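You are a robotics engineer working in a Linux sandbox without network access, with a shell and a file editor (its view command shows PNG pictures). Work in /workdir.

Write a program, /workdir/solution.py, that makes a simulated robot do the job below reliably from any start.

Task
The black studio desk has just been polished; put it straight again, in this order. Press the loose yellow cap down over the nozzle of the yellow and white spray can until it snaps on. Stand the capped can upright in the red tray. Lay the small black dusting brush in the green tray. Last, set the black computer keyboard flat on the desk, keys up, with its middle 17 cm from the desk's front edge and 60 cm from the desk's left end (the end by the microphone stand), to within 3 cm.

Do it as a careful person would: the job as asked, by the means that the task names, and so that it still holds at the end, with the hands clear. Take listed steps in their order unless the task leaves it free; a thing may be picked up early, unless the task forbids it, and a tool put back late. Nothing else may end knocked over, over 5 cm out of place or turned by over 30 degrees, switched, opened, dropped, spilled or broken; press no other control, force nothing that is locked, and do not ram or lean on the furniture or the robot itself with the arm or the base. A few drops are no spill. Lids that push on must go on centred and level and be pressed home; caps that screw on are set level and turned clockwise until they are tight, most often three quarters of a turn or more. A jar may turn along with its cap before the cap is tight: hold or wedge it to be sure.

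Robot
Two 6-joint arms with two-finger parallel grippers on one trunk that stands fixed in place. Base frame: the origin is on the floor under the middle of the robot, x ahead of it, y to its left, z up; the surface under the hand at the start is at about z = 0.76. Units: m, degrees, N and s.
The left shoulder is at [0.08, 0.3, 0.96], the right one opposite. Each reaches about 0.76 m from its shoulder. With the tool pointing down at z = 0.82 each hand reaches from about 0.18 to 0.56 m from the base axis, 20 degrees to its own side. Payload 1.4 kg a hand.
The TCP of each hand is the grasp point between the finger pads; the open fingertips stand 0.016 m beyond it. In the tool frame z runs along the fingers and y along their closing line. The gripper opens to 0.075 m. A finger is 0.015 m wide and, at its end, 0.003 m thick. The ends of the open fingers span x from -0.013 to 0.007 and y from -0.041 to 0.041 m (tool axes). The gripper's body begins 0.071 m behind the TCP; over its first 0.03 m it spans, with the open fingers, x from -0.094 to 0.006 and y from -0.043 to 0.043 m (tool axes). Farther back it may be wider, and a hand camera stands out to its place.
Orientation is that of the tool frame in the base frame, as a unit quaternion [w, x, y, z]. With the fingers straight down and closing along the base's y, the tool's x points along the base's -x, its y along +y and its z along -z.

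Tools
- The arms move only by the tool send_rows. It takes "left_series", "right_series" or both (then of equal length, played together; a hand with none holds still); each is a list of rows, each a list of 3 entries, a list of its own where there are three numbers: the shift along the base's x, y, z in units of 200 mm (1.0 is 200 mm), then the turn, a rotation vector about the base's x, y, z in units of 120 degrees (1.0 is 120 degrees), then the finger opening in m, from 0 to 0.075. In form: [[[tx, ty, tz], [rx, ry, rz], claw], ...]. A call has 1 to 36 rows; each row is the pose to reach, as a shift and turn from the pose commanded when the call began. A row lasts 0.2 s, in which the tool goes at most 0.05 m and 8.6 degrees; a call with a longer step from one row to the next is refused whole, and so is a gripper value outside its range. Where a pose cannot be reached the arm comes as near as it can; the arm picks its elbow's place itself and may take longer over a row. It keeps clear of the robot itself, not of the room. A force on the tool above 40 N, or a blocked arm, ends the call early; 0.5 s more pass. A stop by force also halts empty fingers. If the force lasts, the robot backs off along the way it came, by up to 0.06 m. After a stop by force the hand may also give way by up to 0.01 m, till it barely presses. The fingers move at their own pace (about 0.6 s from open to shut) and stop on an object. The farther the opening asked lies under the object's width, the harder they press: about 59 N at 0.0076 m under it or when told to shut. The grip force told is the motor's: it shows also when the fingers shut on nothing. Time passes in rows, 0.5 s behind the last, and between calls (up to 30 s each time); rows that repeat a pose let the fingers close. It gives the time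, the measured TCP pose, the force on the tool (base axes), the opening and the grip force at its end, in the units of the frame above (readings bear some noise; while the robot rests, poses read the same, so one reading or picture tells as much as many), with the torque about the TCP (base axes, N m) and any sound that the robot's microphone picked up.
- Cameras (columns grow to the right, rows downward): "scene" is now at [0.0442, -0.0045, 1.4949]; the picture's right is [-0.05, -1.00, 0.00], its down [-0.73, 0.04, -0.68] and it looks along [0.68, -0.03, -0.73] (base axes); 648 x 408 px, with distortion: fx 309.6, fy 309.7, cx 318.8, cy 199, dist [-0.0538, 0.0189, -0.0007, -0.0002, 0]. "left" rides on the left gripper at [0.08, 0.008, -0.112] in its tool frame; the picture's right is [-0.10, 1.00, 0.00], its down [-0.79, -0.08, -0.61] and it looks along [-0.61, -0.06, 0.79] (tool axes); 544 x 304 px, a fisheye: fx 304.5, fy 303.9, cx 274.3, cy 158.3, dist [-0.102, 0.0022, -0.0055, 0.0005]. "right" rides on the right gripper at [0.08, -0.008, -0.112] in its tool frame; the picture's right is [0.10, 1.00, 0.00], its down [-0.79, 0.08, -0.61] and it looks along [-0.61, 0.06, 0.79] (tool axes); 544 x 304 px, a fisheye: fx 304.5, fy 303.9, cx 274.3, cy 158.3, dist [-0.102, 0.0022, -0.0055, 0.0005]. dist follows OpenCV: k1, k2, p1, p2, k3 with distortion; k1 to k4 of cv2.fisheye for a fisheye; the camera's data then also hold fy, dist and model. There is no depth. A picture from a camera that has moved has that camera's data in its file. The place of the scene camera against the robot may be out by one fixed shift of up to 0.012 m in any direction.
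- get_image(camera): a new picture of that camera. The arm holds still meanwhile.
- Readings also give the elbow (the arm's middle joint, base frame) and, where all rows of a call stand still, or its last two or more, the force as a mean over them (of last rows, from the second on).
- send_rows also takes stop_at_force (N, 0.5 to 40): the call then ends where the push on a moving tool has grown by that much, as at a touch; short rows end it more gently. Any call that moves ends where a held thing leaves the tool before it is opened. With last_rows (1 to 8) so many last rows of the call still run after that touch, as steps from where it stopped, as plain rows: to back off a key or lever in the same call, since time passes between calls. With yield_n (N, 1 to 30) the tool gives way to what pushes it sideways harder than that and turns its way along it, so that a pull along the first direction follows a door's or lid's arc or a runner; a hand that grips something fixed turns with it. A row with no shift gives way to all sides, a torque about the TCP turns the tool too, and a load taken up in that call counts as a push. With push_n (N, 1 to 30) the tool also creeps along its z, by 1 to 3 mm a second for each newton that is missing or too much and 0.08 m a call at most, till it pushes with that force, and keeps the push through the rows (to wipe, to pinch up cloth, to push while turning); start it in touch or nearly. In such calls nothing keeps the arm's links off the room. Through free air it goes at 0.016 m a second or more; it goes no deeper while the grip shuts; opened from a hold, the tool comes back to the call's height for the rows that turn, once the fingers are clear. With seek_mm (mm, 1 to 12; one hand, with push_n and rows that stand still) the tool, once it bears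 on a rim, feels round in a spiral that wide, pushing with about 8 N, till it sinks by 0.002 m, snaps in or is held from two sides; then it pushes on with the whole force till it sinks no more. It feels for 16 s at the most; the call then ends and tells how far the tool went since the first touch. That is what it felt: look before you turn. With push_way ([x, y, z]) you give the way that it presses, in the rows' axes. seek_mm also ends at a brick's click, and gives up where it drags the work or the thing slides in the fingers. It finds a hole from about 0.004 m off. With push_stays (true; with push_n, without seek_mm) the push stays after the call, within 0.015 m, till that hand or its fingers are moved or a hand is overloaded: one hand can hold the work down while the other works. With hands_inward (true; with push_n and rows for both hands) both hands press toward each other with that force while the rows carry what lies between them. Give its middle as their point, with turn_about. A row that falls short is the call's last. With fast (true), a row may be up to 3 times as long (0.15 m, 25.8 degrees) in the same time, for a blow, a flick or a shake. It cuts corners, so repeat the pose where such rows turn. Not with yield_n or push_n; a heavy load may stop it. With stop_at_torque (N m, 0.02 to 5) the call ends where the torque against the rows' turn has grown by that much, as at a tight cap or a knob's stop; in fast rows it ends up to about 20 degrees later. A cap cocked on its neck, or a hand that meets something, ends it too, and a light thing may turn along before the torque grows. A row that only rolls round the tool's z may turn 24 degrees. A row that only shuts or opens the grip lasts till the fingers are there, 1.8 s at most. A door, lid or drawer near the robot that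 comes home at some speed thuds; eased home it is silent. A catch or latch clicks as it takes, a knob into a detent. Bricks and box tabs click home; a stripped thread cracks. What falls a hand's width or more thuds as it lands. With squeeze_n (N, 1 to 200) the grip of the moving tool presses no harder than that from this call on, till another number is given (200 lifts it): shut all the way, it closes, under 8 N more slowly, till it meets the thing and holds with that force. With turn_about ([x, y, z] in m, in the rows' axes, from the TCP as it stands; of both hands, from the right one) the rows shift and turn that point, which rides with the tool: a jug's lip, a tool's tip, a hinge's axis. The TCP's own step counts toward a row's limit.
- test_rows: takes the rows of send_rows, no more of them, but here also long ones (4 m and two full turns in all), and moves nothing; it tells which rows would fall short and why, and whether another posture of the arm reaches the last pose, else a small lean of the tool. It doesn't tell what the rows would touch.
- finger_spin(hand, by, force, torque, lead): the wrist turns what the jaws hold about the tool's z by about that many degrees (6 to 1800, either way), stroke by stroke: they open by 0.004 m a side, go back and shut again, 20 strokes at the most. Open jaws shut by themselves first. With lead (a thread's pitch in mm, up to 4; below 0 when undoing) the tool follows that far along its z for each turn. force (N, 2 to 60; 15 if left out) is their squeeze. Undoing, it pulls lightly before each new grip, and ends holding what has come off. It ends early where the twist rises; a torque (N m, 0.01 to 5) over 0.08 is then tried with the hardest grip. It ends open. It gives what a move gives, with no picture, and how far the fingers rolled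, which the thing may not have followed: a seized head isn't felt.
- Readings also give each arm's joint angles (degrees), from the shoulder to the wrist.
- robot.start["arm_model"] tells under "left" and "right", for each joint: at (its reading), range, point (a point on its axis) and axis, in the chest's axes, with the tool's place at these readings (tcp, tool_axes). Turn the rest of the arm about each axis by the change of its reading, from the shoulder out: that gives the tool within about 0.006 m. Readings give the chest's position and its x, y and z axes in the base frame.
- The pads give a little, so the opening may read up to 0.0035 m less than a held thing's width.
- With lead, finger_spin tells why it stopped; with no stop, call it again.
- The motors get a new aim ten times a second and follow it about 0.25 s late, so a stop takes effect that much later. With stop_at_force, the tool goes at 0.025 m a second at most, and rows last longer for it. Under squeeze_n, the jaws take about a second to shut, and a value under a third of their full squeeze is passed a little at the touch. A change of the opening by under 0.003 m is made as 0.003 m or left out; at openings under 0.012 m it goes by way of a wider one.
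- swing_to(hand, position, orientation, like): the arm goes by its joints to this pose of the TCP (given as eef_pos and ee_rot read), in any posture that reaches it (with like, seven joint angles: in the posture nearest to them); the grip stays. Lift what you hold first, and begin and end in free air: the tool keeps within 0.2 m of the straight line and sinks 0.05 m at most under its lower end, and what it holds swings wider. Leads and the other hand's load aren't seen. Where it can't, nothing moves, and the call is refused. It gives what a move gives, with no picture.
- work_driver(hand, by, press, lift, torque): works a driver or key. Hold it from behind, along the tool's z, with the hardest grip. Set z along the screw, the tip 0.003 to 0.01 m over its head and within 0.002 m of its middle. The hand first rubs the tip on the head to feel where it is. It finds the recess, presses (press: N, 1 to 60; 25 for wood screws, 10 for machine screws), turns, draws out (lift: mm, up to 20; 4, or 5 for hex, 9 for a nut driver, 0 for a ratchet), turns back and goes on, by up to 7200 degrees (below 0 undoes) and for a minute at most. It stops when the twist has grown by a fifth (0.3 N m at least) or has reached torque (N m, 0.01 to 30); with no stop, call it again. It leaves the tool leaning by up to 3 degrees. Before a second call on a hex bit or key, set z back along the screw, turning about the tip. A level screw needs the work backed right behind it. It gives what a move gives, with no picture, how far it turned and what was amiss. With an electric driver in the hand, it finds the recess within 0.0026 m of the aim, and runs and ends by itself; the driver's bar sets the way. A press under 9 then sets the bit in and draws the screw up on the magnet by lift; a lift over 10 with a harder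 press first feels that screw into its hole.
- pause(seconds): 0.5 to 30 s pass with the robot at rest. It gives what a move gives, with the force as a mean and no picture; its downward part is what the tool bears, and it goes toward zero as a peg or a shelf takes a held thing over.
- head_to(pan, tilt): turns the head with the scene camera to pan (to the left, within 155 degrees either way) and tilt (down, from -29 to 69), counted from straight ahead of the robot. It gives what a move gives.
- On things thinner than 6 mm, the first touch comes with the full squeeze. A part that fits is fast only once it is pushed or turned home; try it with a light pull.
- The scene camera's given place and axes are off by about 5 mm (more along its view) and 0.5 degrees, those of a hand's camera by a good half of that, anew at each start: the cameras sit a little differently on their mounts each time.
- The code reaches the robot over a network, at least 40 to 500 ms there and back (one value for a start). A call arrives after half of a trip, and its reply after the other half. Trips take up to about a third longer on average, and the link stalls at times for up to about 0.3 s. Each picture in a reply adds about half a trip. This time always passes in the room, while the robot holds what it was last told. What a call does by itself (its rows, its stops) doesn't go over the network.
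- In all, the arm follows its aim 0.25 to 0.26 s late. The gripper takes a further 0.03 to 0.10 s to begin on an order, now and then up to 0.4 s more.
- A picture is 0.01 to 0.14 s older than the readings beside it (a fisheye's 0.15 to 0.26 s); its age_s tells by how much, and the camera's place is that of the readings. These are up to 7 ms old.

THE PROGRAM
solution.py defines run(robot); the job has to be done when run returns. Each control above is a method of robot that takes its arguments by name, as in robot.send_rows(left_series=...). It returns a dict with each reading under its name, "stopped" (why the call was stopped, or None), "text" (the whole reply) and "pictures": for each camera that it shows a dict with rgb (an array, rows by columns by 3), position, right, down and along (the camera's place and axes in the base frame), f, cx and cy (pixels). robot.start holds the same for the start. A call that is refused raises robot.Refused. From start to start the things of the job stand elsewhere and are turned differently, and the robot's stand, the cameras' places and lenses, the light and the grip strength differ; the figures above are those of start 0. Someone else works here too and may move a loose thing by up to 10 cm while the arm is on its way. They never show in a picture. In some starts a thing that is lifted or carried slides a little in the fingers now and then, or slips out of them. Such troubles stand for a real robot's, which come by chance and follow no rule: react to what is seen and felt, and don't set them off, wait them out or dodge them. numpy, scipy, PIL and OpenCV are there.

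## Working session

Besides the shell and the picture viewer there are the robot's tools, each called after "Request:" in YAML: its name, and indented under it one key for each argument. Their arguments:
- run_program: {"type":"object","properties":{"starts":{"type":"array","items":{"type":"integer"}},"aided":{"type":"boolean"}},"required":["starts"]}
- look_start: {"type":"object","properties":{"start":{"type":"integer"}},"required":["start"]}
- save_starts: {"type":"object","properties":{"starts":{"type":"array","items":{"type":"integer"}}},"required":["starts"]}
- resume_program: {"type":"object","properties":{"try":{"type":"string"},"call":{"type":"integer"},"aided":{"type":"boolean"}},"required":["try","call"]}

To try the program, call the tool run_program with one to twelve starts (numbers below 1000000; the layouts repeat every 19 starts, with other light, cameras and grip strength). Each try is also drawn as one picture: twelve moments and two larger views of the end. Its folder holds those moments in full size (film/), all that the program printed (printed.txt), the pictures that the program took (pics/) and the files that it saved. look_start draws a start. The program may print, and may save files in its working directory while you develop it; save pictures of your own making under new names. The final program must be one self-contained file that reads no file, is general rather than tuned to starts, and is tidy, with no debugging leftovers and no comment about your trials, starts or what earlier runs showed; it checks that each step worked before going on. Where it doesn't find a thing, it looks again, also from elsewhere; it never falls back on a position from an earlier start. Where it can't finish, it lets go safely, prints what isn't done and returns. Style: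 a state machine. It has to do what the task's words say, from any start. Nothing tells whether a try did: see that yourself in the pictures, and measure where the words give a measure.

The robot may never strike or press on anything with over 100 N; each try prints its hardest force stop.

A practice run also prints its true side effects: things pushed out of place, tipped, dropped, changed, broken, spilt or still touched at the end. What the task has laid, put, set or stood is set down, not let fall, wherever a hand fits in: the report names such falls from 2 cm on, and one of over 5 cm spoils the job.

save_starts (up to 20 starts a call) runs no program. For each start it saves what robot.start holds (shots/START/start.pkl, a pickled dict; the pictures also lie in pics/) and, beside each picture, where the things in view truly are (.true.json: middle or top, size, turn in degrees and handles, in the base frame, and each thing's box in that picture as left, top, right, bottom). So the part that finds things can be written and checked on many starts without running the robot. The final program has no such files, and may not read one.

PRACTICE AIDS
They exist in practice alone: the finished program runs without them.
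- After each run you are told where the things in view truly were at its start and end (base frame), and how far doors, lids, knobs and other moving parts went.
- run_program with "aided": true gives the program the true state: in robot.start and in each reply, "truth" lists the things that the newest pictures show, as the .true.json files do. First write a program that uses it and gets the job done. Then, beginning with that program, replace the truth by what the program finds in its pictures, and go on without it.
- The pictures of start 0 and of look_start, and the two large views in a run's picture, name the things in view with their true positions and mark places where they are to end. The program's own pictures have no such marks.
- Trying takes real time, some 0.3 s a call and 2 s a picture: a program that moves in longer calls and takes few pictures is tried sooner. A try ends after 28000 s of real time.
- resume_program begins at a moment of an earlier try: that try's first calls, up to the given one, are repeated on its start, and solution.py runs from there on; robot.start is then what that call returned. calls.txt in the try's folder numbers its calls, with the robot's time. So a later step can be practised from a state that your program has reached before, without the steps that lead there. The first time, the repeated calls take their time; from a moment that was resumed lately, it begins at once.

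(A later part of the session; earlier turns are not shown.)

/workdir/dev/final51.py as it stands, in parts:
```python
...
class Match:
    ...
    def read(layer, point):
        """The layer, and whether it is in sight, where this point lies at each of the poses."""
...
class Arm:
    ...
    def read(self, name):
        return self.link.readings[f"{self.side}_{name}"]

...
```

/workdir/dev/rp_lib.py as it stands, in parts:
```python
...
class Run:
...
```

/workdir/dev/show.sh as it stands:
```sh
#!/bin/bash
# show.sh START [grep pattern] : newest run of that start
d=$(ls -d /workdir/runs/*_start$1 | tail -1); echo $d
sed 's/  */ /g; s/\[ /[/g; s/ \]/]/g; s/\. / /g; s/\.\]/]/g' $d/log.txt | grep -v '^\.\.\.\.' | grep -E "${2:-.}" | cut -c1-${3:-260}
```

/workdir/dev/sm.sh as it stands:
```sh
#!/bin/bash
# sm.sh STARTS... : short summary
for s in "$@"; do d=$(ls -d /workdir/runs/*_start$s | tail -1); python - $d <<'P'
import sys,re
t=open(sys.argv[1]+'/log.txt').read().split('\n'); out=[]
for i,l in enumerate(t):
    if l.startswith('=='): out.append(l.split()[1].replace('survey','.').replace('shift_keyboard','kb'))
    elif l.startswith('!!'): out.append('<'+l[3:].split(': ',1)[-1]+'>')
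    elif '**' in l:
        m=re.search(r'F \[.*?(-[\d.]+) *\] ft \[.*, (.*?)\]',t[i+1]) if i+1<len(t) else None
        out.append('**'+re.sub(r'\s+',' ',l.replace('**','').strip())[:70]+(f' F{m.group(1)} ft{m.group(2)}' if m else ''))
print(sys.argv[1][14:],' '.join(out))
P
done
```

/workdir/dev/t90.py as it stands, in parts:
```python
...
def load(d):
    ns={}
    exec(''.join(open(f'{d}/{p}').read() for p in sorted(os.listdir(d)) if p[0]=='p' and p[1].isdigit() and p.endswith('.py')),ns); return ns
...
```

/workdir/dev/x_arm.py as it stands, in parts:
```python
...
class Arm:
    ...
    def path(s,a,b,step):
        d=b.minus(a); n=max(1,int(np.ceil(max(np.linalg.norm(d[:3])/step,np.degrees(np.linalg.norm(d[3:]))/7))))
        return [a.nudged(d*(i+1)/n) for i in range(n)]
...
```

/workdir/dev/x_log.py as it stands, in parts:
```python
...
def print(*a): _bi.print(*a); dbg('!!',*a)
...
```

```bash
cd /workdir/dev && ./sm.sh 120 116 112; ./show.sh 120 . 200 | awk '/== shift_keyboard/{c++} c>=2' | head -110
```

```text
052_start120 . take_cap fetch_can put_down . take_cap bring_cap seat_cap press_cap **97 ['heard: snap'] F-16. ft14.2 lift_can stand_can . take_brush lay_brush . kb . kb **248 stopped in row 2 (left hand): the arm was blocked (hand on somethi <the left arm was hindered: stopped in row 2 (left hand): the arm was blocked (hand on something outside); the commanded pose is now the measured one> back_off . kb <the keyboard does not give way> back_off . finish <The desk is put straight.>
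052_start116 . take_cap fetch_can put_down . take_cap bring_cap seat_cap press_cap **96 ['heard: snap'] F-20. ft15.7 lift_can stand_can . take_brush <the brush is not where it should be> back_off . take_brush lay_brush . kb . kb . finish <The desk is put straight.>
052_start112 . take_cap fetch_can put_down . take_cap bring_cap seat_cap press_cap **94 ['heard: snap'] F-12. ft13.2 lift_can stand_can . take_brush <the brush is not where it should be> back_off . take_brush <the right hand is held up> back_off . take_brush lay_brush . kb . kb . finish <The desk is put straight.>
== shift_keyboard 222 t 334.0
 224 l [215 257 842] miss [-0.9 -1 -1 -0.2 0.2 0.3] w0.4
 225 l [209 256 823] miss [4.8 0.2 3.6 -0.1 -1.6 -0.1] w0.4
 226 l [216 256 826] miss [-2.1 -0.1 0.5 -0.1 0.1 -0.1] w0.4
 229 l [211 256 788] miss [2.6 0.1 -0.8 -0 -0.3 -0.1] w0.4
 230 l [213 256 786] miss [1.1 -0.1 0.7 0 -0.3 0.4] w0.4
 231 l [221 256 785] miss [-0 0.2 0.8 -0 -0.1 -0.2] w0.4
 232 l [228 256 783] miss [-0.3 0.6 1 -0 0.4 -0.2] w0.4
 233 l [236 256 782] miss [-1.3 0.9 0.8 -0 0 0.1] w0.4
 234 l [245 256 780] miss [-1.4 0.8 1.2 -0 0.4 0.1] w0.4
 235 l [247 256 780] miss [5.1 0.9 1.1 -0.1 -1 0.1] w0.2
 236 l [247 256 780] miss [6.6 1 1 0.3 -1.3 0.2] F [0.4 0 -0] w0.2
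 237 l [248 256 780] miss [6.5 1 1.1 0 -1.6 0.1] F [1.4 0.1 -0.2] w0.2
 238 l [248 256 780] miss [3.8 1.1 1 0.2 -0.5 0] F [2.4 0.1 -0.3] w0.2
 239 l [248 256 780] miss [3.7 1 0.8 0.2 -0.5 0] F [3.4 0.2 -0.4] w0.0
 240 l [248 256 781] miss [3.6 1 0.6 0.2 -1.3 0] F [4.4 0.2 -0.5] ft [-4.4, 0.8, -0.1] lag [46 9.5] w0.0
 241 l [250 257 781] miss [2.8 0.5 0.4 0.1 -0.7 -0.1] F [5.4 0.2 -0.6] ft [-3.5, -2.4, -1.6] lag [54 11.6] w0.0
 242 l [250 257 781] miss [3.9 0.6 0.4 0.1 -0.7 -0.1] F [5.6 0.3 -0.7] ft [-7.8, -0.8, 0.4] lag [57 11.5] w0.0
 243 l [250 257 781] miss [3.7 0.7 0.4 0 -0.8 0] F [6.6 0.3 -0.8] ft [-8.8, 0.4, 2.3] lag [65.6 13.4] w0.0
 244 l [250 257 781] miss [3.7 0.8 0.6 0 -0.6 0.1] F [7.6 0.3 -0.9] ft [-9.6, -0.8, 0.8] lag [74.4 15] w0.0
 245 l [254 257 782] miss [-0 0.3 -0.4 -0 0 0.1] F [8.6 0.4 -1] ft [-9.8, 1.0, -1.1] lag [79.4 16.1] w0.0
 246 l [259 258 782] miss [5.6 0.1 -0.4 -0.1 -0.9 0.1] F [8.6 0.4 -1] ft [-12.8, -1.3, 5.1] lag [82.4 16.4] w0.0
 247 l [259 258 782] miss [9.4 0.6 -0.7 0.1 -2 0.3] F [9 0.4 -1.1] ft [-12.1, -0.1, 4.6] lag [92.4 18.8] w0.0
 ** 248 stopped in row 2 (left hand): the arm was blocked (hand on something outside); the commanded pose is now the measured one []
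 249 l [265 258 782] miss [0 0 0 0 0 0] w0.4
 250 l [247 258 785] miss [-5.7 -0.8 0.3 -0.1 1.2 -0.8] w0.4
 251 l [241 257 836] miss [0.3 -0.1 -0.4 -0.1 -0.4 -0.1] w0.4
!! shift_keyboard: the left arm was hindered: stopped in row 2 (left hand): the arm was blocked (hand on something outside); the commanded pose is now the measured one
== back_off 252 t 389.8
== survey 252 t 389.8
 253 l [64 556 999] miss [-4.4 3.7 0.7 0.9 0.2 -0.4] w0.4
 S {'keyboard': (334, 262, 2), 'desk': (238, 853, 1), 'can': (483, -177, 154), 'red tray': (481, -178, -88), 'green tray': (432, -297, 0), 'brush': (436, -298, 0)} off [0.0796 -0.0073] spare 0.0060 0.
== shift_keyboard 257 t 399.5
 259 l [237 294 845] miss [-7.8 -3.2 -4 0 1.4 0.1] w0.4
 260 l [228 290 826] miss [1 0.3 0.5 -0 -0.3 0.2] w0.4
 263 l [227 291 787] miss [2.2 -0.1 0.6 -0.1 -0.1 -0] w0.4
 264 l [227 290 786] miss [2.3 0.3 1.3 -0 -0.5 -0] w0.4
 265 l [231 291 788] miss [-1.6 -0.3 -1.1 -0.3 0.6 0.1] w0.4
 266 l [235 291 785] miss [0.7 0.1 0.4 -0 -0.2 -0] w0.4
 267 l [242 291 784] miss [0.5 0.2 0.9 0.1 -0.2 -0] F [0.1 0 -0] w0.4
 268 l [249 292 783] miss [-0.4 -0.7 -0 0 0.1 -0] F [0.1 0 -0] w0.4
 269 l [257 291 781] miss [-0.4 0.4 0.8 -0.1 0.1 -0] F [0.1 0 -0] w0.4
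 270 l [262 291 780] miss [1.9 1.2 1 0 -0.1 -0] F [0 0 -0] w0.4
 271 l [265 292 780] miss [3.5 0.7 1 0.1 -0.6 -0] F [0.2 0 -0] w0.4
 272 l [266 291 780] miss [6.5 1 1.3 0.2 -1.4 0.1] F [0.5 0 -0.1] w0.2
 273 l [266 291 780] miss [6.7 1.3 1.3 0.3 -1.5 0.1] F [1.5 0.1 -0.2] w0.2
 274 l [266 292 780] miss [3.6 0.5 1.1 0.1 -1.2 -0.2] F [2.4 0.1 -0.3] w0.2
 275 l [266 292 780] miss [3.9 0.5 1.1 0 -0.7 0.2] F [3.4 0.1 -0.4] w0.1
 276 l [267 292 780] miss [3.5 0.6 0.9 -0 -0.5 0.1] F [4.4 0.2 -0.5] ft [-4.2, 0.0, -3.1] lag [43.5 8.7] w0.0
 277 l [268 292 780] miss [3.5 0.7 0.8 -0 -0.5 -0] F [5.4 0.2 -0.7] ft [-6.4, 0.2, -0.7] lag [50.3 9.8] w0.0
 278 l [268 292 781] miss [3.1 0.2 0.4 0.1 -0.4 -0] F [6.4 0.3 -0.8] ft [-9.9, -0.2, 0.7] lag [58.3 11.4] w0.0
 279 l [272 293 782] miss [0.8 -0.5 -0.3 -0.2 -0.5 0.2] F [7.4 0.3 -0.9] ft [-9.6, 0.0, 0.6] lag [64.5 13] w0.0
 280 l [273 293 782] miss [8.7 -0.4 -0.6 -0 -1.6 0.2] F [7.5 0.3 -0.9] ft [-12.4, -1.0, 6.5] lag [70.2 13.9] w0.0
 281 l [273 293 782] miss [3.9 -0.7 -0.6 -0 -1.5 0.1] F [8.2 0.3 -1] ft [-7.0, -0.1, 2.8] lag [71.5 15.4] w0.0
 282 l [273 294 782] miss [3.6 -1.1 -0.6 -0.1 -0.9 -0] F [9.2 0.4 -1.1] ft [-6.9, -0.7, 0.3] lag [79.8 16.9] w0.0
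 283 l [285 296 783] miss [-7.8 -3.4 -1.7 -0.4 2.1 0.1] F [10.2 0.4 -1.2] ft [-7.5, -0.5, -0.3] lag [75.2 15.2] w0.0
 284 l [292 296 784] miss [3.2 -2.9 -2.3 0 -0.4 0.2] F [9.5 0.4 -1.1] ft [-16.4, 2.4, 9.7] lag [81.7 16.3] w0.0
 285 l [293 296 784] miss [9.4 -2.3 -2.8 -0 -1.8 0.2] F [9.8 0.4 -1.2] ft [-20.1, 2.9, 13.6] lag [92.1 18.6] w0.0
 286 l [293 296 784] miss [4.2 -2.4 -2.8 -0.2 -1.6 0.2] F [10.8 0.5 -1.3] ft [-9.8, 5.0, 12.7] lag [90.8 19.4] w0.0
 287 l [320 300 785] miss [-22.9 -6.3 -3.6 -1 4.8 -1] F [11.8 0.5 -1.4] ft [-7.2, 0.7, -0.1] lag [73.4 15.1] w0.0
 288 l [334 298 781] miss [-4 -3.2 0.4 -0.4 1.4 -0.7] F [9.8 0.4 -1.2] ft [-15.4, 4.3, 9.8] lag [75.9 15] w0.0
 289 l [335 298 782] miss [8.8 -2.6 -0.3 -0.2 -2 0.1] F [9.4 0.4 -1.1] ft [-18.5, 5.4, 14.1] lag [84.4 17.4] w0.0
 290 l [335 298 782] miss [4 -2.8 -0.4 -0.2 -1.5 0.1] F [10.4 0.4 -1.2] ft [-9.1, 5.6, 12.1] lag [87.9 19.2] w0.0
 291 l [335 298 782] miss [3.9 -2.7 -0.3 -0.4 -0.9 0] F [11.4 0.5 -1.4] ft [-12.9, 5.4, 12.6] lag [96.3 20.7] w0.0
 292 l [337 297 781] miss [2.1 -2.2 0.6 -0.4 -0.5 0.1] F [12.4 0.5 -1.5] ft [-15.3, 4.5, 11.1] lag [101.1 21.6] w0.0
 293 l [318 295 783] miss [0.8 -0.8 2.3 -0.3 -0.6 0.2] w0.4
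 294 l [319 295 834] miss [0.1 -0.3 1.3 -0.3 0.1 -0] w0.4
!! shift_keyboard: the keyboard does not give way
== back_off 295 t 461.4
== survey 295 t 461.4
 296 l [64 555 1003] miss [-3.7 4.8 -3.4 0.1 1.2 -0.3] w0.4
 S {'keyboard': (399, 262, -5), 'desk': (237, 852, 1), 'can': (484, -177, 154), 'red tray': (483, -178, -89), 'green tray': (432, -296, 0), 'brush': (435, -298, 0)} off [0.0148 -0.008] spare 0.0068 0.
== finish 300 t 470.6
!! The desk is put straight.
```

```bash
cd /workdir/dev && ./show.sh 112 . 230 | awk '/== take_brush/{c++} /== shift_keyboard/{exit} c>=1'
```

```text
== take_brush 129 t 147.6
 131 r [482 -119 827] miss [3.8 -1.1 0.2 -0.1 -0 0.1] w48.1
 L 133 err [-18.1 -11.6 4.6 -4.7 -0.7 -2.7] agr 0.71 can? [587 -191 763] 0.0/1.0 red [586 -189 760] 0.0/0.9 gre [536 -308 760] 0.0/1.0 bru! [493 -176 760] 0.5/0.3 
 134 r [489 -119 828] miss [-2.8 -1.1 -1.2 -0.1 0.4 -0.4] w48.1
!! take_brush: the brush is not where it should be
== back_off 135 t 163.8
== survey 135 t 163.8
 136 r [317 -454 1000] miss [2.5 3.5 -0.3 0.3 -0.5 0.3] w48.1
 S {'keyboard': (470, 346, -1), 'desk': (352, 843, 0), 'can': (588, -190, 156), 'red tray': (587, -189, -86), 'green tray': (536, -305, -1), 'brush': (517, -104, -85)} off [0.0504 -0.1027] spare 0.0072 -0.2165
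== take_brush 141 t 175.3
 143 r [522 -135 837] miss [-2.7 -3.2 -3 -0.3 0.3 0.1] w48.1
 L 145 err [-12.9 -12.3 1.9 -4.1 -0.3 -1.4] agr 0.87 can [587 -190 763] 0.0/1.0 red? [587 -188 760] 0.0/0.9 bru [517 -104 760] 1.0/0.8 
 146 r [514 -116 830] miss [3.5 2.3 5.7 0.4 -0.9 -0.4] w48.1
 147 r [520 -109 818] miss [-2.7 -0.1 -4.7 -0.4 0.5 0.2] w48.1
 148 r [518 -109 811] miss [-0.8 -0.3 2.2 -0.2 0.2 -0.1] w48.1
 L 150 err [-19.3 -22.1 -1.7 -5.8 -1.6 -0.7] agr 0.85 can? [586 -189 763] 0.0/1.0 red? [587 -188 760] 0.0/0.5 bru [518 -104 760] 0.7/0.9 
 151 r [511 -111 793] miss [7 2.4 17.1 1.2 -2.7 0.2] w48.1
 152 r [532 -97 810] miss [-14.3 -6.5 -25.6 -2.2 5 -0] w48.1
 153 r [529 -134 851] miss [-9.4 -3.7 -16.9 -0.9 3 -0.1] w48.1
!! take_brush: the right hand is held up
== back_off 154 t 198.3
== survey 154 t 198.3
 155 r [318 -447 996] miss [1.9 -2.7 4.3 0.4 1.1 -0.3] w48.1
 S {'keyboard': (470, 345, -1), 'desk': (352, 842, 0), 'can': (589, -191, 156), 'red tray': (582, -188, -94), 'green tray': (537, -308, -1), 'brush': (517, -105, -85)} off [0.0504 -0.1032] spare 0.0011 -0.2171
== take_brush 160 t 210.6
 162 r [509 -142 836] miss [0 1.3 -2.8 0.1 0.7 -0.2] w48.1
 L 164 err [-7.5 -11.6 1.1 -3.1 -0.7 -1.7] agr 0.83 can [588 -190 763] 0.0/0.9 red? [583 -189 760] 1.0/0.6 bru [517 -105 760] 1.0/0.8 
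 165 r [506 -120 833] miss [0.4 3.8 4.4 0.3 -0.5 0.2] w48.1
 166 r [512 -110 815] miss [-0.7 -1 -2.1 -0.1 -0.2 0.1] w48.1
 L 168 err [-12.3 -17.2 0.8 -4.3 -0.8 -1.1] agr 0.93 can? [588 -190 763] 0.0/1.0 red [583 -189 760] 0.0/0.7 bru [516 -105 760] 0.0/1.0 
 169 r [518 -104 784] miss [-1.4 -1.5 -0.5 -0.4 0.4 -0.1] w48.1
 L 171 err [-11.6 -17.4 0.8 -4.3 -1.1 -1] agr 0.85 can? [588 -190 763] 1.0/0.9 red? [583 -189 760] 0.0/0.4 bru [516 -105 760] 0.0/0.9 
 173 r [515 -105 825] miss [1.3 0.3 3.8 0.3 -0.7 -0] w27.6
 L 175 err [-11.9 -15.3 0.8 -4 -0.6 -0.9] agr 0.91 can? [588 -189 763] 0.0/1.0 red [583 -189 760] 0.0/0.7 bru [512 -108 803] 0.0/0.8 tilt 1.7 inhand [8.1 6.7 20.6]
 slide 3.2 brush True
== lay_brush 176 t 234.6
 177 r [542 -306 831] miss [-1.3 -3.5 -3.3 -0.1 0.6 -0.1] w27.6
 L 179 err [-11.2 -10.2 1.2 -3.2 -0.8 0] agr 0.94 can [589 -190 763] 1.0/0.9 red [583 -189 760] 0.9/0.8 gre [536 -308 760] 1.0/1.0 bru [534 -298 808] 0.0/0.8 tilt 0.5 inhand [8.4 5.9 19.4]
 180 r [542 -310 815] miss [-1.4 0.7 -0.5 -0.2 0.7 -0] w27.6
 181 r [539 -309 810] miss [2.1 -0 3.9 0.1 -0.9 -0.1] w27.6
 182 r [542 -310 812] miss [-1.2 0.7 1.9 0.1 -0 -0] w27.6
 L 184 err [-10.5 -11.1 1.8 -3.1 -0.6 0.1] agr 0.92 can [589 -190 763] 1.0/0.9 red [583 -189 760] 0.9/0.8 gre [537 -308 760] 1.0/1.0 bru [536 -312 794] 0.0/0.7 tilt 1.2 inhand [9.5 3.3 17.6]
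 185 r [544 -308 815] miss [-1.6 0.4 -3.2 -0.1 0.4 0.4] w27.6
 186 r [542 -308 813] miss [0.4 0.4 -1.1 -0.1 0.1 0.3] w27.6
 L 188 err [-9.8 -12.8 1.8 -3.1 -0.6 0.2] agr 0.94 can [589 -190 763] 1.0/0.9 red [583 -189 760] 0.9/0.9 gre [537 -308 760] 1.0/1.0 bru [538 -312 793] 0.0/0.7 tilt 0.7 inhand [8.7 1.9 19]
 189 r [542 -305 813] miss [-0.2 -1.2 0.1 0.1 0.2 -0] w27.6
 L 191 err [-9.9 -13 2 -3.1 -0.7 0.2] agr 0.93 can [589 -190 763] 1.0/0.9 red [583 -188 760] 0.9/0.8 gre [537 -308 760] 0.9/1.0 bru [537 -303 792] 0.0/0.8 tilt 0.8 inhand [8.4 5.8 19.4]
 192 r [542 -308 814] miss [-0.9 -1.8 -0.3 0.1 0.1 -0.3] w27.6
 193 r [542 -311 814] miss [-0.5 1.6 -0.1 0 0.1 0.1] w27.6
 194 r [539 -310 809] miss [2.7 0 0.8 0.1 -0.1 0] w27.6
 195 r [544 -309 806] miss [-2.2 -0.5 -0.7 -0.2 0.2 -0] w27.6
 196 r [543 -310 802] miss [-1.9 0 -1.6 -0.1 0.2 -0] w27.6
 197 r [541 -310 795] miss [-0 0 0.5 -0.1 0.2 -0] w27.6
 198 r [541 -309 791] miss [0.1 -0.5 -0.2 -0.1 0.1 -0] w27.6
 199 r [541 -311 789] miss [0.5 1.1 -2.1 -0.1 -0 0.1] w27.6
 200 r [541 -310 787] miss [0.3 -0.3 -4.4 0.1 -0.1 -0.1] F [-0 -0 -3] w27.6
 201 r [547 -309 790] miss [-5.5 -0.4 -2.7 0 0.6 -0.1] w27.6
 203 r [532 -298 844] miss [-2.3 0.1 0.3 -0.2 0.3 -0.2] w47.7
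== survey 204 t 265.3
 205 r [317 -452 1001] miss [2.7 2.3 -0.9 0.2 -0.2 0.1] w47.7
 S {'keyboard': (470, 345, -1), 'desk': (352, 843, 0), 'can': (589, -191, 156), 'red tray': (584, -189, -91), 'green tray': (537, -307, -1), 'brush': (541, -309, -1)} off [0.0505 -0.1032] spare 0.0034 0.0025
```

```bash
cd /workdir/dev && cat x_log.py | head -60; cat > t129.py <<'E'
from rp_lib import *
r=Run('052_start112')
for i in (143,146,147,148,151,152,153,162,165,166,169):
    x=r.L[i][1]
    print(i, np.round(np.array(x['right_eef_pos'])*1000), x['right_joint angles'], np.round(x['right_ft_force']), [l for l in x['text'].splitlines() if not l.startswith(('left','right_','chest','head','time'))])
E
python t129.py | cut -c1-330
```

```text
import pickle as _pk, builtins as _bi, traceback as _tb
np.set_printoptions(precision=4, suppress=True, linewidth=200)
_out=open('log.txt','w')
def dbg(*a): _bi.print(*a,file=_out,flush=True)
def print(*a): _bi.print(*a); dbg('!!',*a)
def pr(d): return np.r_[d[:3]*1000,np.degrees(d[3:])].round(1)
LOG=[]
_call=Link.call
def _logged(self,control,**kw):
    if not LOG: LOG.append(('start',self.robot.start))
    r=_call(self,control,**kw); LOG.append((control,r))
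    if 'heard' in r['text'] or r.get('stopped'): dbg('   **',len(LOG)-1,r.get('stopped') or '',[l for l in r['text'].split('\n') if 'heard' in l])
    return r
Link.call=_logged
_follow=Arm.follow
MOVES=[]
def _f(self,poses,force=None,free=True):
    q0=self.joints
    try: return _follow(self,poses,force,free)
    finally:
        MOVES.append(dict(i=len(LOG)-1,side=self.side,free=free,n=len(poses),q0=q0,q=self.joints,lag=self.in_joints(self.command.minus(self.reading)),short=self.in_joints(self.missed),way=self.way,friction=self.friction,force=self.force,width=self.width))
        r=LOG[-1][1]
        extra=[l for l in r['text'].split('\n') if not l.startswith(('left_','right_','chest','head','time_s','stop')) and 'joints allow' not in l and 'heard' not in l]
        dbg(' ',len(LOG)-1,self.side[0],(self.pose.p*1000).round().astype(int),'miss',pr(self.missed),*(['F',self.force.round(1)] if self.force.any() else []),*(['ft',self.read('ft_force'),'lag',pr(np.r_[np.linalg.norm(self.command.minus(self.reading)[:3]),0,0,np.linalg.norm(self.command.minus(self.reading)[3:])])[[0,3]]] if np.linalg.norm(self.force)>3.5 else []),'w%.1f'%(self.width*1000),*extra)
Arm.follow=_f
def save(): _pk.dump(LOG,open('log.pkl','wb')); _pk.dump(MOVES,open('moves.pkl','wb'))
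143 [ 521. -133.  833.] [21.7, 64.4, 0.0, 38.6, 78.2, 81.0, -69.9] [4. 3. 2.] ["right joints allow a turn about the tool's z of: [20.0, -40.0]"]
146 [ 511. -112.  830.] [24.4, 64.8, 0.0, 38.7, 78.1, 80.9, -68.8] [ 1.  1. -0.] ["right joints allow a turn about the tool's z of: [20.0, -40.0]"]
147 [ 516. -105.  817.] [24.7, 65.5, 0.0, 40.1, 74.3, 80.9, -67.8] [-5. -2.  0.] ["right joints allow a turn about the tool's z of: [20.0, -50.0]"]
148 [ 515. -105.  810.] [24.8, 65.5, 0.0, 41.6, 73.2, 80.9, -68.1] [-2. -2.  1.] ["right joints allow a turn about the tool's z of: [20.0, -50.0]"]
151 [ 510. -104.  798.] [25.6, 76.8, 0.0, 22.5, 85.8, 82.1, -68.3] [ 9.  5. -2.] ["right joints allow a turn about the tool's z of: [0.0, -40.0]"]
152 [531. -90. 811.] [26.1, 68.2, 0.0, 36.0, 72.5, 82.4, -68.2] [-13.  -5.   5.] ["right joints allow a turn about the tool's z of: [10.0, -50.0]"]
153 [ 527. -126.  853.] [22.6, 64.8, 0.0, 33.4, 81.3, 82.3, -71.1] [5. 2. 1.] ["right joints allow a turn about the tool's z of: [10.0, -40.0]"]
162 [ 508. -134.  834.] [24.1, 45.6, 0.0, 73.9, 51.1, 86.4, -70.8] [0. 1. 2.] ["right joints allow a turn about the tool's z of: [190.0, -40.0]"]
165 [ 501. -116.  830.] [26.1, 45.1, 0.0, 76.0, 47.9, 85.7, -67.4] [ 4.  1. -1.] ["right joints allow a turn about the tool's z of: [190.0, -50.0]"]
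166 [ 507. -106.  812.] [26.7, 48.1, 0.0, 75.0, 45.2, 85.7, -66.8] [-5. -3.  0.] ["right joints allow a turn about the tool's z of: [190.0, -50.0]"]
169 [514. -97. 781.] [27.4, 53.6, 0.0, 72.1, 43.0, 86.0, -66.6] [-6. -3.  1.] ["right joints allow a turn about the tool's z of: [190.0, -50.0]"]
```

```bash
cd /workdir/dev && cat > t130.py <<'E'
from rp_lib import *
import os
rows=[]
for d in sorted(glob.glob('/workdir/runs/04[4-9]_*')+glob.glob('/workdir/runs/05*')):
    if not os.path.exists(d+'/moves.pkl'): continue
    M=pickle.load(open(d+'/moves.pkl','rb'))
    t={int(m.group(1)):np.array(m.group(2).split(),float) for m in __import__('re').finditer(r'^ +(\d+) [rl] \[[^\]]*\] miss \[([^\]]*)\]',open(d+'/log.txt').read(),8)}
    for m in M:
        if m['free'] and m['i'] in t and not m['force'].any():
            dq=np.abs(m['q']-m['q0'])
            rows.append((dq[1:3].max()/m['n'],m['n'],min(m['q'][2],m['q0'][2]),np.linalg.norm(t[m['i']][:3]),t[m['i']][2],m['i'],d[14:]))
A=np.array([r[:5] for r in rows]); print(len(A))
for lo,hi in ((0,1),(1,2),(2,3),(3,4),(4,6),(6,9),(9,50)):
    out=[]
    for a,b in ((0,30),(30,45),(45,70),(70,180)):
        k=(A[:,0]>=lo)&(A[:,0]<hi)&(A[:,2]>=a)&(A[:,2]<b)
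        out.append(f"{k.sum():4d} {np.median(A[k,3]) if k.any() else 0:4.1f} {np.percentile(A[k,3],90) if k.any() else 0:4.1f}")
    print(lo,hi,' | '.join(out))
for r in sorted(rows,key=lambda r:-r[3])[:25]: print(np.round(r[:5],1),r[5:])
E
python t130.py
```

```text
3432
0 1    0  0.0  0.0 |   35  2.9  6.9 |  103  2.5  7.2 |  779  1.5  3.7
1 2    6  3.4  6.1 |   51  3.4  8.1 |  193  2.9  5.6 | 1012  2.0  4.4
2 3    9  5.1 11.5 |   38  3.2  6.9 |   65  2.7  5.8 |  602  2.2  4.6
3 4    6  6.3 12.1 |   16  3.2  5.7 |   21  3.2  5.5 |  218  2.8  7.3
4 6    7  6.6 17.2 |    5  3.1  6.7 |   10  2.4  3.5 |  183  2.7  5.0
6 9   12  2.5  4.5 |    8  4.3  7.1 |   20  2.8  4.4 |   28  2.5  4.7
9 50    4  4.9 15.0 |    0  0.0  0.0 |    1  1.0  1.0 |    0  0.0  0.0
[  4.5   3.   22.5  30.  -25.6] (152, '052_start112')
[  1.7   2.   33.4  19.7 -16.9] (153, '052_start112')
[ 0.8  3.  65.4 19.5 18.4] (32, '050_start74')
[  2.2   4.   27.1  18.9 -16.6] (234, '050_start64')
[19.1  1.  22.5 18.6 17.1] (151, '052_start112')
[ 1.3  3.  90.2 18.  16. ] (30, '048_start108')
[ 1.   3.  66.6 17.6 15.7] (30, '046_start93')
[ 1.   3.  71.4 17.6 16.5] (29, '048_start104')
[ 1.   3.  89.4 17.3 16.1] (29, '046_start89')
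[  0.9   3.  101.2  17.3  16.1] (29, '049_start100')
[  0.9   2.   96.6  17.2 -14.1] (149, '049_start17')
[ 0.7  3.  75.2 16.9 16.4] (29, '045_start22')
[ 0.7  3.  99.2 16.8 15.9] (29, '049_start5')
[ 0.9  3.  92.7 16.6 15.5] (28, '048_start109')
[  0.8   3.  101.6  16.4  15.1] (29, '050_start100')
[ 1.   3.  70.6 16.4 15.6] (28, '044_start31')
[  1.1   3.  105.1  16.3  14.9] (32, '046_start99')
[ 0.9  3.  94.8 16.2 14.9] (29, '046_start91')
[  1.1   3.  100.6  16.1  14.9] (29, '048_start100')
[ 0.8  3.  97.2 15.9 14.6] (29, '048_start110')
[ 0.9  3.  91.2 15.8 14.5] (29, '048_start101')
[  3.2   4.  118.2  15.8 -13.4] (46, '045_start22')
[ 1.1  3.  68.8 15.7 14.8] (60, '050_start64')
[ 1.1  3.  65.6 15.5 14.7] (28, '050_start93')
[ 0.8  3.  98.1 15.4 14.2] (29, '048_start106')
```

Request:
run_program:
  starts: [124,125,126,127,128,129,130,131,132,133,134,135]
  aided: false

```text
start 124: the program ran to its end; ended at 337 s after 260 calls; force stops 0; side effects: none; picture: runs/053_start124/film.png
truly, at the start (base frame, m): furniture polish can middle [0.433, -0.151, 0.857], turned -131.0 degrees; reject tray top [0.53, -0.18, 0.763], turned -90.0 degrees; dusting brush middle [0.352, -0.282, 0.777], turned -157.0 degrees; tested tray top [0.48, -0.3, 0.763], turned 0.0 degrees; computer keyboard middle [0.355, 0.22, 0.768], turned -91.0 degrees; studio desk middle [0.71, -0.572, 0.384], turned -90.0 degrees; f five key middle [0.408, 0.299, 0.784], slid to -0.0 (shut 0.0, open 0.004); six key middle [0.384, 0.308, 0.784], slid to -0.0 (shut 0.0, open 0.004); seven key middle [0.383, 0.29, 0.784], slid to -0.0 (shut 0.0, open 0.004); f six key middle [0.408, 0.28, 0.784], slid to -0.0 (shut 0.0, open 0.004); f four key middle [0.408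, 0.327, 0.784], slid to -0.0 (shut 0.0, open 0.004); five key middle [0.384, 0.327, 0.784], slid to -0.0 (shut 0.0, open 0.004); y key middle [0.365, 0.299, 0.784], slid to -0.0 (shut 0.0, open 0.004); eight key middle [0.383, 0.271, 0.784], slid to -0.0 (shut 0.0, open 0.004); t key middle [0.365, 0.318, 0.784], slid to -0.0 (shut 0.0, open 0.004); u key middle [0.364, 0.281, 0.784], slid to -0.0 (shut 0.0, open 0.004)
truly, at the end (base frame, m): furniture polish can middle [0.534, -0.182, 0.86], turned -123.0 degrees; reject tray top [0.53, -0.18, 0.763], turned -90.0 degrees; dusting brush middle [0.483, -0.301, 0.78], turned 180.0 degrees; tested tray top [0.48, -0.3, 0.763], turned 0.0 degrees; computer keyboard middle [0.477, 0.25, 0.768], turned -90.0 degrees; studio desk middle [0.71, -0.572, 0.384], turned -90.0 degrees; microfiber cloth middle [0.418, -0.502, 0.763], its own corners [[0.308, -0.409, 0.763], [0.324, -0.606, 0.763], [0.521, -0.591, 0.766], [0.506, -0.395, 0.763]], 100% lying open; metronome weight middle [0.56, -0.575, 0.902], slid to 0.04 (shut 0.0, open 0.075); metronome rod middle [0.56, -0.575, 0.877], turned to 0.0 degrees (shut 0.0, open 22.0); tested tray middle [0.48, -0.3, 0.772], turned 0.0 degrees; lid middle [0.534, -0.182, 0.953], turned -126.0 degrees; metronome middle [0.599, -0.575, 0.86], turned -90.0 degrees; wireless mouse middle [0.62, -0.35, 0.779], turned -90.0 degrees; metronome winding key middle [0.61, -0.646, 0.79], turned to 0.0 degrees (shut 0.0, open 360.0); reject tray middle [0.53, -0.18, 0.772], turned -90.0 degrees; control key middle [0.429, 0.448, 0.784], slid to -0.0 (shut 0.0, open 0.004)
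truly, parts that move: f five key slides from 0 (shut) to 4 (open) mm: -0 at the start, -0 to -0 on the way, -0 at the end; six key slides from 0 (shut) to 4 (open) mm: -0 at the start, -0 to -0 on the way, -0 at the end; seven key slides from 0 (shut) to 4 (open) mm: -0 at the start, -0 to -0 on the way, -0 at the end; f six key slides from 0 (shut) to 4 (open) mm: -0 at the start, -0 to -0 on the way, -0 at the end; f four key slides from 0 (shut) to 4 (open) mm: -0 at the start, -0 to -0 on the way, -0 at the end; five key slides from 0 (shut) to 4 (open) mm: -0 at the start, -0 to -0 on the way, -0 at the end; y key slides from 0 (shut) to 4 (open) mm: -0 at the start, -0 to -0 on the way, -0 at the end; eight key slides from 0 (shut) to 4 (open) mm: -0 at the start, -0 to -0 on the way, -0 at the end
The desk is put straight.

start 125: the program ran to its end; ended at 360 s after 265 calls; force stops 0; side effects: none; picture: runs/053_start125/film.png
truly, at the start (base frame, m): furniture polish can middle [0.492, -0.075, 0.857], turned -122.0 degrees; reject tray top [0.53, -0.23, 0.763], turned -90.0 degrees; dusting brush middle [0.379, -0.218, 0.777], turned 117.0 degrees; tested tray top [0.48, -0.35, 0.763], turned 0.0 degrees; computer keyboard middle [0.392, 0.298, 0.768], turned -91.0 degrees; studio desk middle [0.71, -0.622, 0.384], turned -90.0 degrees; p key middle [0.401, 0.303, 0.784], slid to -0.0 (shut 0.0, open 0.004); semicolon key middle [0.382, 0.298, 0.784], slid to -0.0 (shut 0.0, open 0.004); o key middle [0.401, 0.321, 0.784], slid to -0.0 (shut 0.0, open 0.004); l key middle [0.382, 0.317, 0.784], slid to -0.0 (shut 0.0, open 0.004); open bracket key middle [0.4, 0.284, 0.784], slid to -0.0 (shut 0.0, open 0.004); zero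 key middle [0.419, 0.312, 0.784], slid to -0.0 (shut 0.0, open 0.004); minus key middle [0.419, 0.293, 0.784], slid to -0.0 (shut 0.0, open 0.004); quote key middle [0.382, 0.279, 0.784], slid to -0.0 (shut 0.0, open 0.004); period key middle [0.363, 0.308, 0.784], slid to -0.0 (shut 0.0, open 0.004); k key middle [0.382, 0.336, 0.784], slid to -0.0 (shut 0.0, open 0.004)
truly, at the end (base frame, m): furniture polish can middle [0.535, -0.234, 0.86], turned -127.0 degrees; reject tray top [0.53, -0.23, 0.763], turned -90.0 degrees; dusting brush middle [0.479, -0.354, 0.78], turned 179.0 degrees; tested tray top [0.48, -0.35, 0.763], turned 0.0 degrees; computer keyboard middle [0.47, 0.208, 0.768], turned -89.0 degrees; studio desk middle [0.71, -0.622, 0.384], turned -90.0 degrees; microfiber cloth middle [0.418, -0.552, 0.763], its own corners [[0.308, -0.459, 0.763], [0.324, -0.656, 0.763], [0.521, -0.641, 0.766], [0.506, -0.445, 0.763]], 100% lying open; tested tray middle [0.48, -0.35, 0.772], turned 0.0 degrees; lid middle [0.535, -0.234, 0.953], turned -98.0 degrees; metronome rod middle [0.56, -0.625, 0.877], turned to 0.0 degrees (shut 0.0, open 22.0); metronome middle [0.599, -0.625, 0.86], turned -90.0 degrees; wireless mouse middle [0.62, -0.4, 0.779], turned -90.0 degrees; reject tray middle [0.53, -0.23, 0.772], turned -90.0 degrees; charging plug middle [0.599, -0.253, 0.763], turned -100.0 degrees
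truly, parts that move: p key slides from 0 (shut) to 4 (open) mm: -0 at the start, -0 to -0 on the way, -0 at the end; semicolon key slides from 0 (shut) to 4 (open) mm: -0 at the start, -0 to -0 on the way, -0 at the end; o key slides from 0 (shut) to 4 (open) mm: -0 at the start, -0 to -0 on the way, -0 at the end; l key slides from 0 (shut) to 4 (open) mm: -0 at the start, -0 to -0 on the way, -0 at the end; open bracket key slides from 0 (shut) to 4 (open) mm: -0 at the start, -0 to -0 on the way, -0 at the end; zero key slides from 0 (shut) to 4 (open) mm: -0 at the start, -0 to -0 on the way, -0 at the end; minus key slides from 0 (shut) to 4 (open) mm: -0 at the start, -0 to -0 on the way, -0 at the end; quote key slides from 0 (shut) to 4 (open) mm: -0 at the start, -0 to -0 on the way, -0 at the end
take_brush: the brush is not where it should be
The desk is put straight.

start 126: the program ran to its end; ended at 310 s after 265 calls; force stops 0; side effects: none; picture: runs/053_start126/film.png
truly, at the start (base frame, m): furniture polish can middle [0.503, 0.024, 0.857], turned -138.0 degrees; reject tray top [0.53, -0.13, 0.763], turned -90.0 degrees; dusting brush middle [0.382, -0.099, 0.777], turned -132.0 degrees; tested tray top [0.48, -0.25, 0.763], turned 0.0 degrees; computer keyboard middle [0.369, 0.373, 0.768], turned -91.0 degrees; studio desk middle [0.71, -0.522, 0.384], turned -90.0 degrees; insert key middle [0.395, 0.288, 0.784], slid to -0.0 (shut 0.0, open 0.004); backspace key middle [0.396, 0.321, 0.784], slid to -0.0 (shut 0.0, open 0.004); delete key middle [0.376, 0.289, 0.784], slid to -0.0 (shut 0.0, open 0.004); print key middle [0.42, 0.288, 0.784], slid to -0.0 (shut 0.0, open 0.004); f twelve key middle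 [0.42, 0.312, 0.784], slid to -0.0 (shut 0.0, open 0.004); backslash key middle [0.377, 0.317, 0.784], slid to -0.0 (shut 0.0, open 0.004); home key middle [0.395, 0.27, 0.784], slid to -0.0 (shut 0.0, open 0.004); end key middle [0.376, 0.27, 0.784], slid to -0.0 (shut 0.0, open 0.004); scroll key middle [0.42, 0.269, 0.784], slid to -0.0 (shut 0.0, open 0.004); f eleven key middle [0.42, 0.33, 0.784], slid to -0.0 (shut 0.0, open 0.004)
truly, at the end (base frame, m): furniture polish can middle [0.535, -0.132, 0.86], turned -139.0 degrees; reject tray top [0.53, -0.13, 0.763], turned -90.0 degrees; dusting brush middle [0.483, -0.251, 0.78], turned 180.0 degrees; tested tray top [0.48, -0.25, 0.763], turned 0.0 degrees; computer keyboard middle [0.479, 0.32, 0.768], turned -95.0 degrees; studio desk middle [0.71, -0.522, 0.384], turned -90.0 degrees; microfiber cloth middle [0.418, -0.452, 0.763], its own corners [[0.308, -0.359, 0.763], [0.324, -0.556, 0.763], [0.521, -0.541, 0.766], [0.506, -0.345, 0.763]], 100% lying open; metronome weight middle [0.56, -0.525, 0.902], slid to 0.04 (shut 0.0, open 0.075); metronome rod middle [0.56, -0.525, 0.877], turned to 0.0 degrees (shut 0.0, open 22.0); metronome middle [0.599, -0.525, 0.86], turned -90.0 degrees; tested tray middle [0.48, -0.25, 0.772], turned 0.0 degrees; lid middle [0.535, -0.132, 0.953], turned -107.0 degrees; metronome winding key middle [0.61, -0.596, 0.79], turned to 0.0 degrees (shut 0.0, open 360.0); wireless mouse middle [0.62, -0.3, 0.779], turned -90.0 degrees; pencil middle [0.57, -0.73, 0.764], turned -87.0 degrees; reject tray middle [0.53, -0.13, 0.772], turned -90.0 degrees
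truly, parts that move: insert key slides from 0 (shut) to 4 (open) mm: -0 at the start, -0 to -0 on the way, -0 at the end; backspace key slides from 0 (shut) to 4 (open) mm: -0 at the start, -0 to -0 on the way, -0 at the end; delete key slides from 0 (shut) to 4 (open) mm: -0 at the start, -0 to -0 on the way, -0 at the end; print key slides from 0 (shut) to 4 (open) mm: -0 at the start, -0 to -0 on the way, -0 at the end; f twelve key slides from 0 (shut) to 4 (open) mm: -0 at the start, -0 to -0 on the way, -0 at the end; backslash key slides from 0 (shut) to 4 (open) mm: -0 at the start, -0 to -0 on the way, -0 at the end; home key slides from 0 (shut) to 4 (open) mm: -0 at the start, -0 to -0 on the way, -0 at the end; end key slides from 0 (shut) to 4 (open) mm: -0 at the start, -0 to -0 on the way, -0 at the end
take_brush: the brush is not where it should be
The desk is put straight.

start 127: the program ran to its end; ended at 323 s after 249 calls; force stops 0; side effects: none; picture: runs/053_start127/film.png
truly, at the start (base frame, m): furniture polish can middle [0.514, -0.046, 0.857], turned 69.0 degrees; reject tray top [0.53, -0.23, 0.763], turned -90.0 degrees; dusting brush middle [0.334, -0.192, 0.777], turned 89.0 degrees; tested tray top [0.48, -0.35, 0.763], turned 0.0 degrees; computer keyboard middle [0.379, 0.208, 0.768], turned -91.0 degrees; studio desk middle [0.71, -0.622, 0.384], turned -90.0 degrees; t key middle [0.389, 0.306, 0.784], slid to -0.0 (shut 0.0, open 0.004); six key middle [0.408, 0.296, 0.784], slid to -0.0 (shut 0.0, open 0.004); five key middle [0.408, 0.315, 0.784], slid to -0.0 (shut 0.0, open 0.004); y key middle [0.389, 0.287, 0.784], slid to -0.0 (shut 0.0, open 0.004); r key middle [0.389, 0.325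, 0.784], slid to -0.0 (shut 0.0, open 0.004); seven key middle [0.407, 0.278, 0.784], slid to -0.0 (shut 0.0, open 0.004); g key middle [0.37, 0.302, 0.784], slid to -0.0 (shut 0.0, open 0.004); f key middle [0.37, 0.32, 0.784], slid to -0.0 (shut 0.0, open 0.004); four key middle [0.408, 0.334, 0.784], slid to -0.0 (shut 0.0, open 0.004); h key middle [0.37, 0.283, 0.784], slid to -0.0 (shut 0.0, open 0.004)
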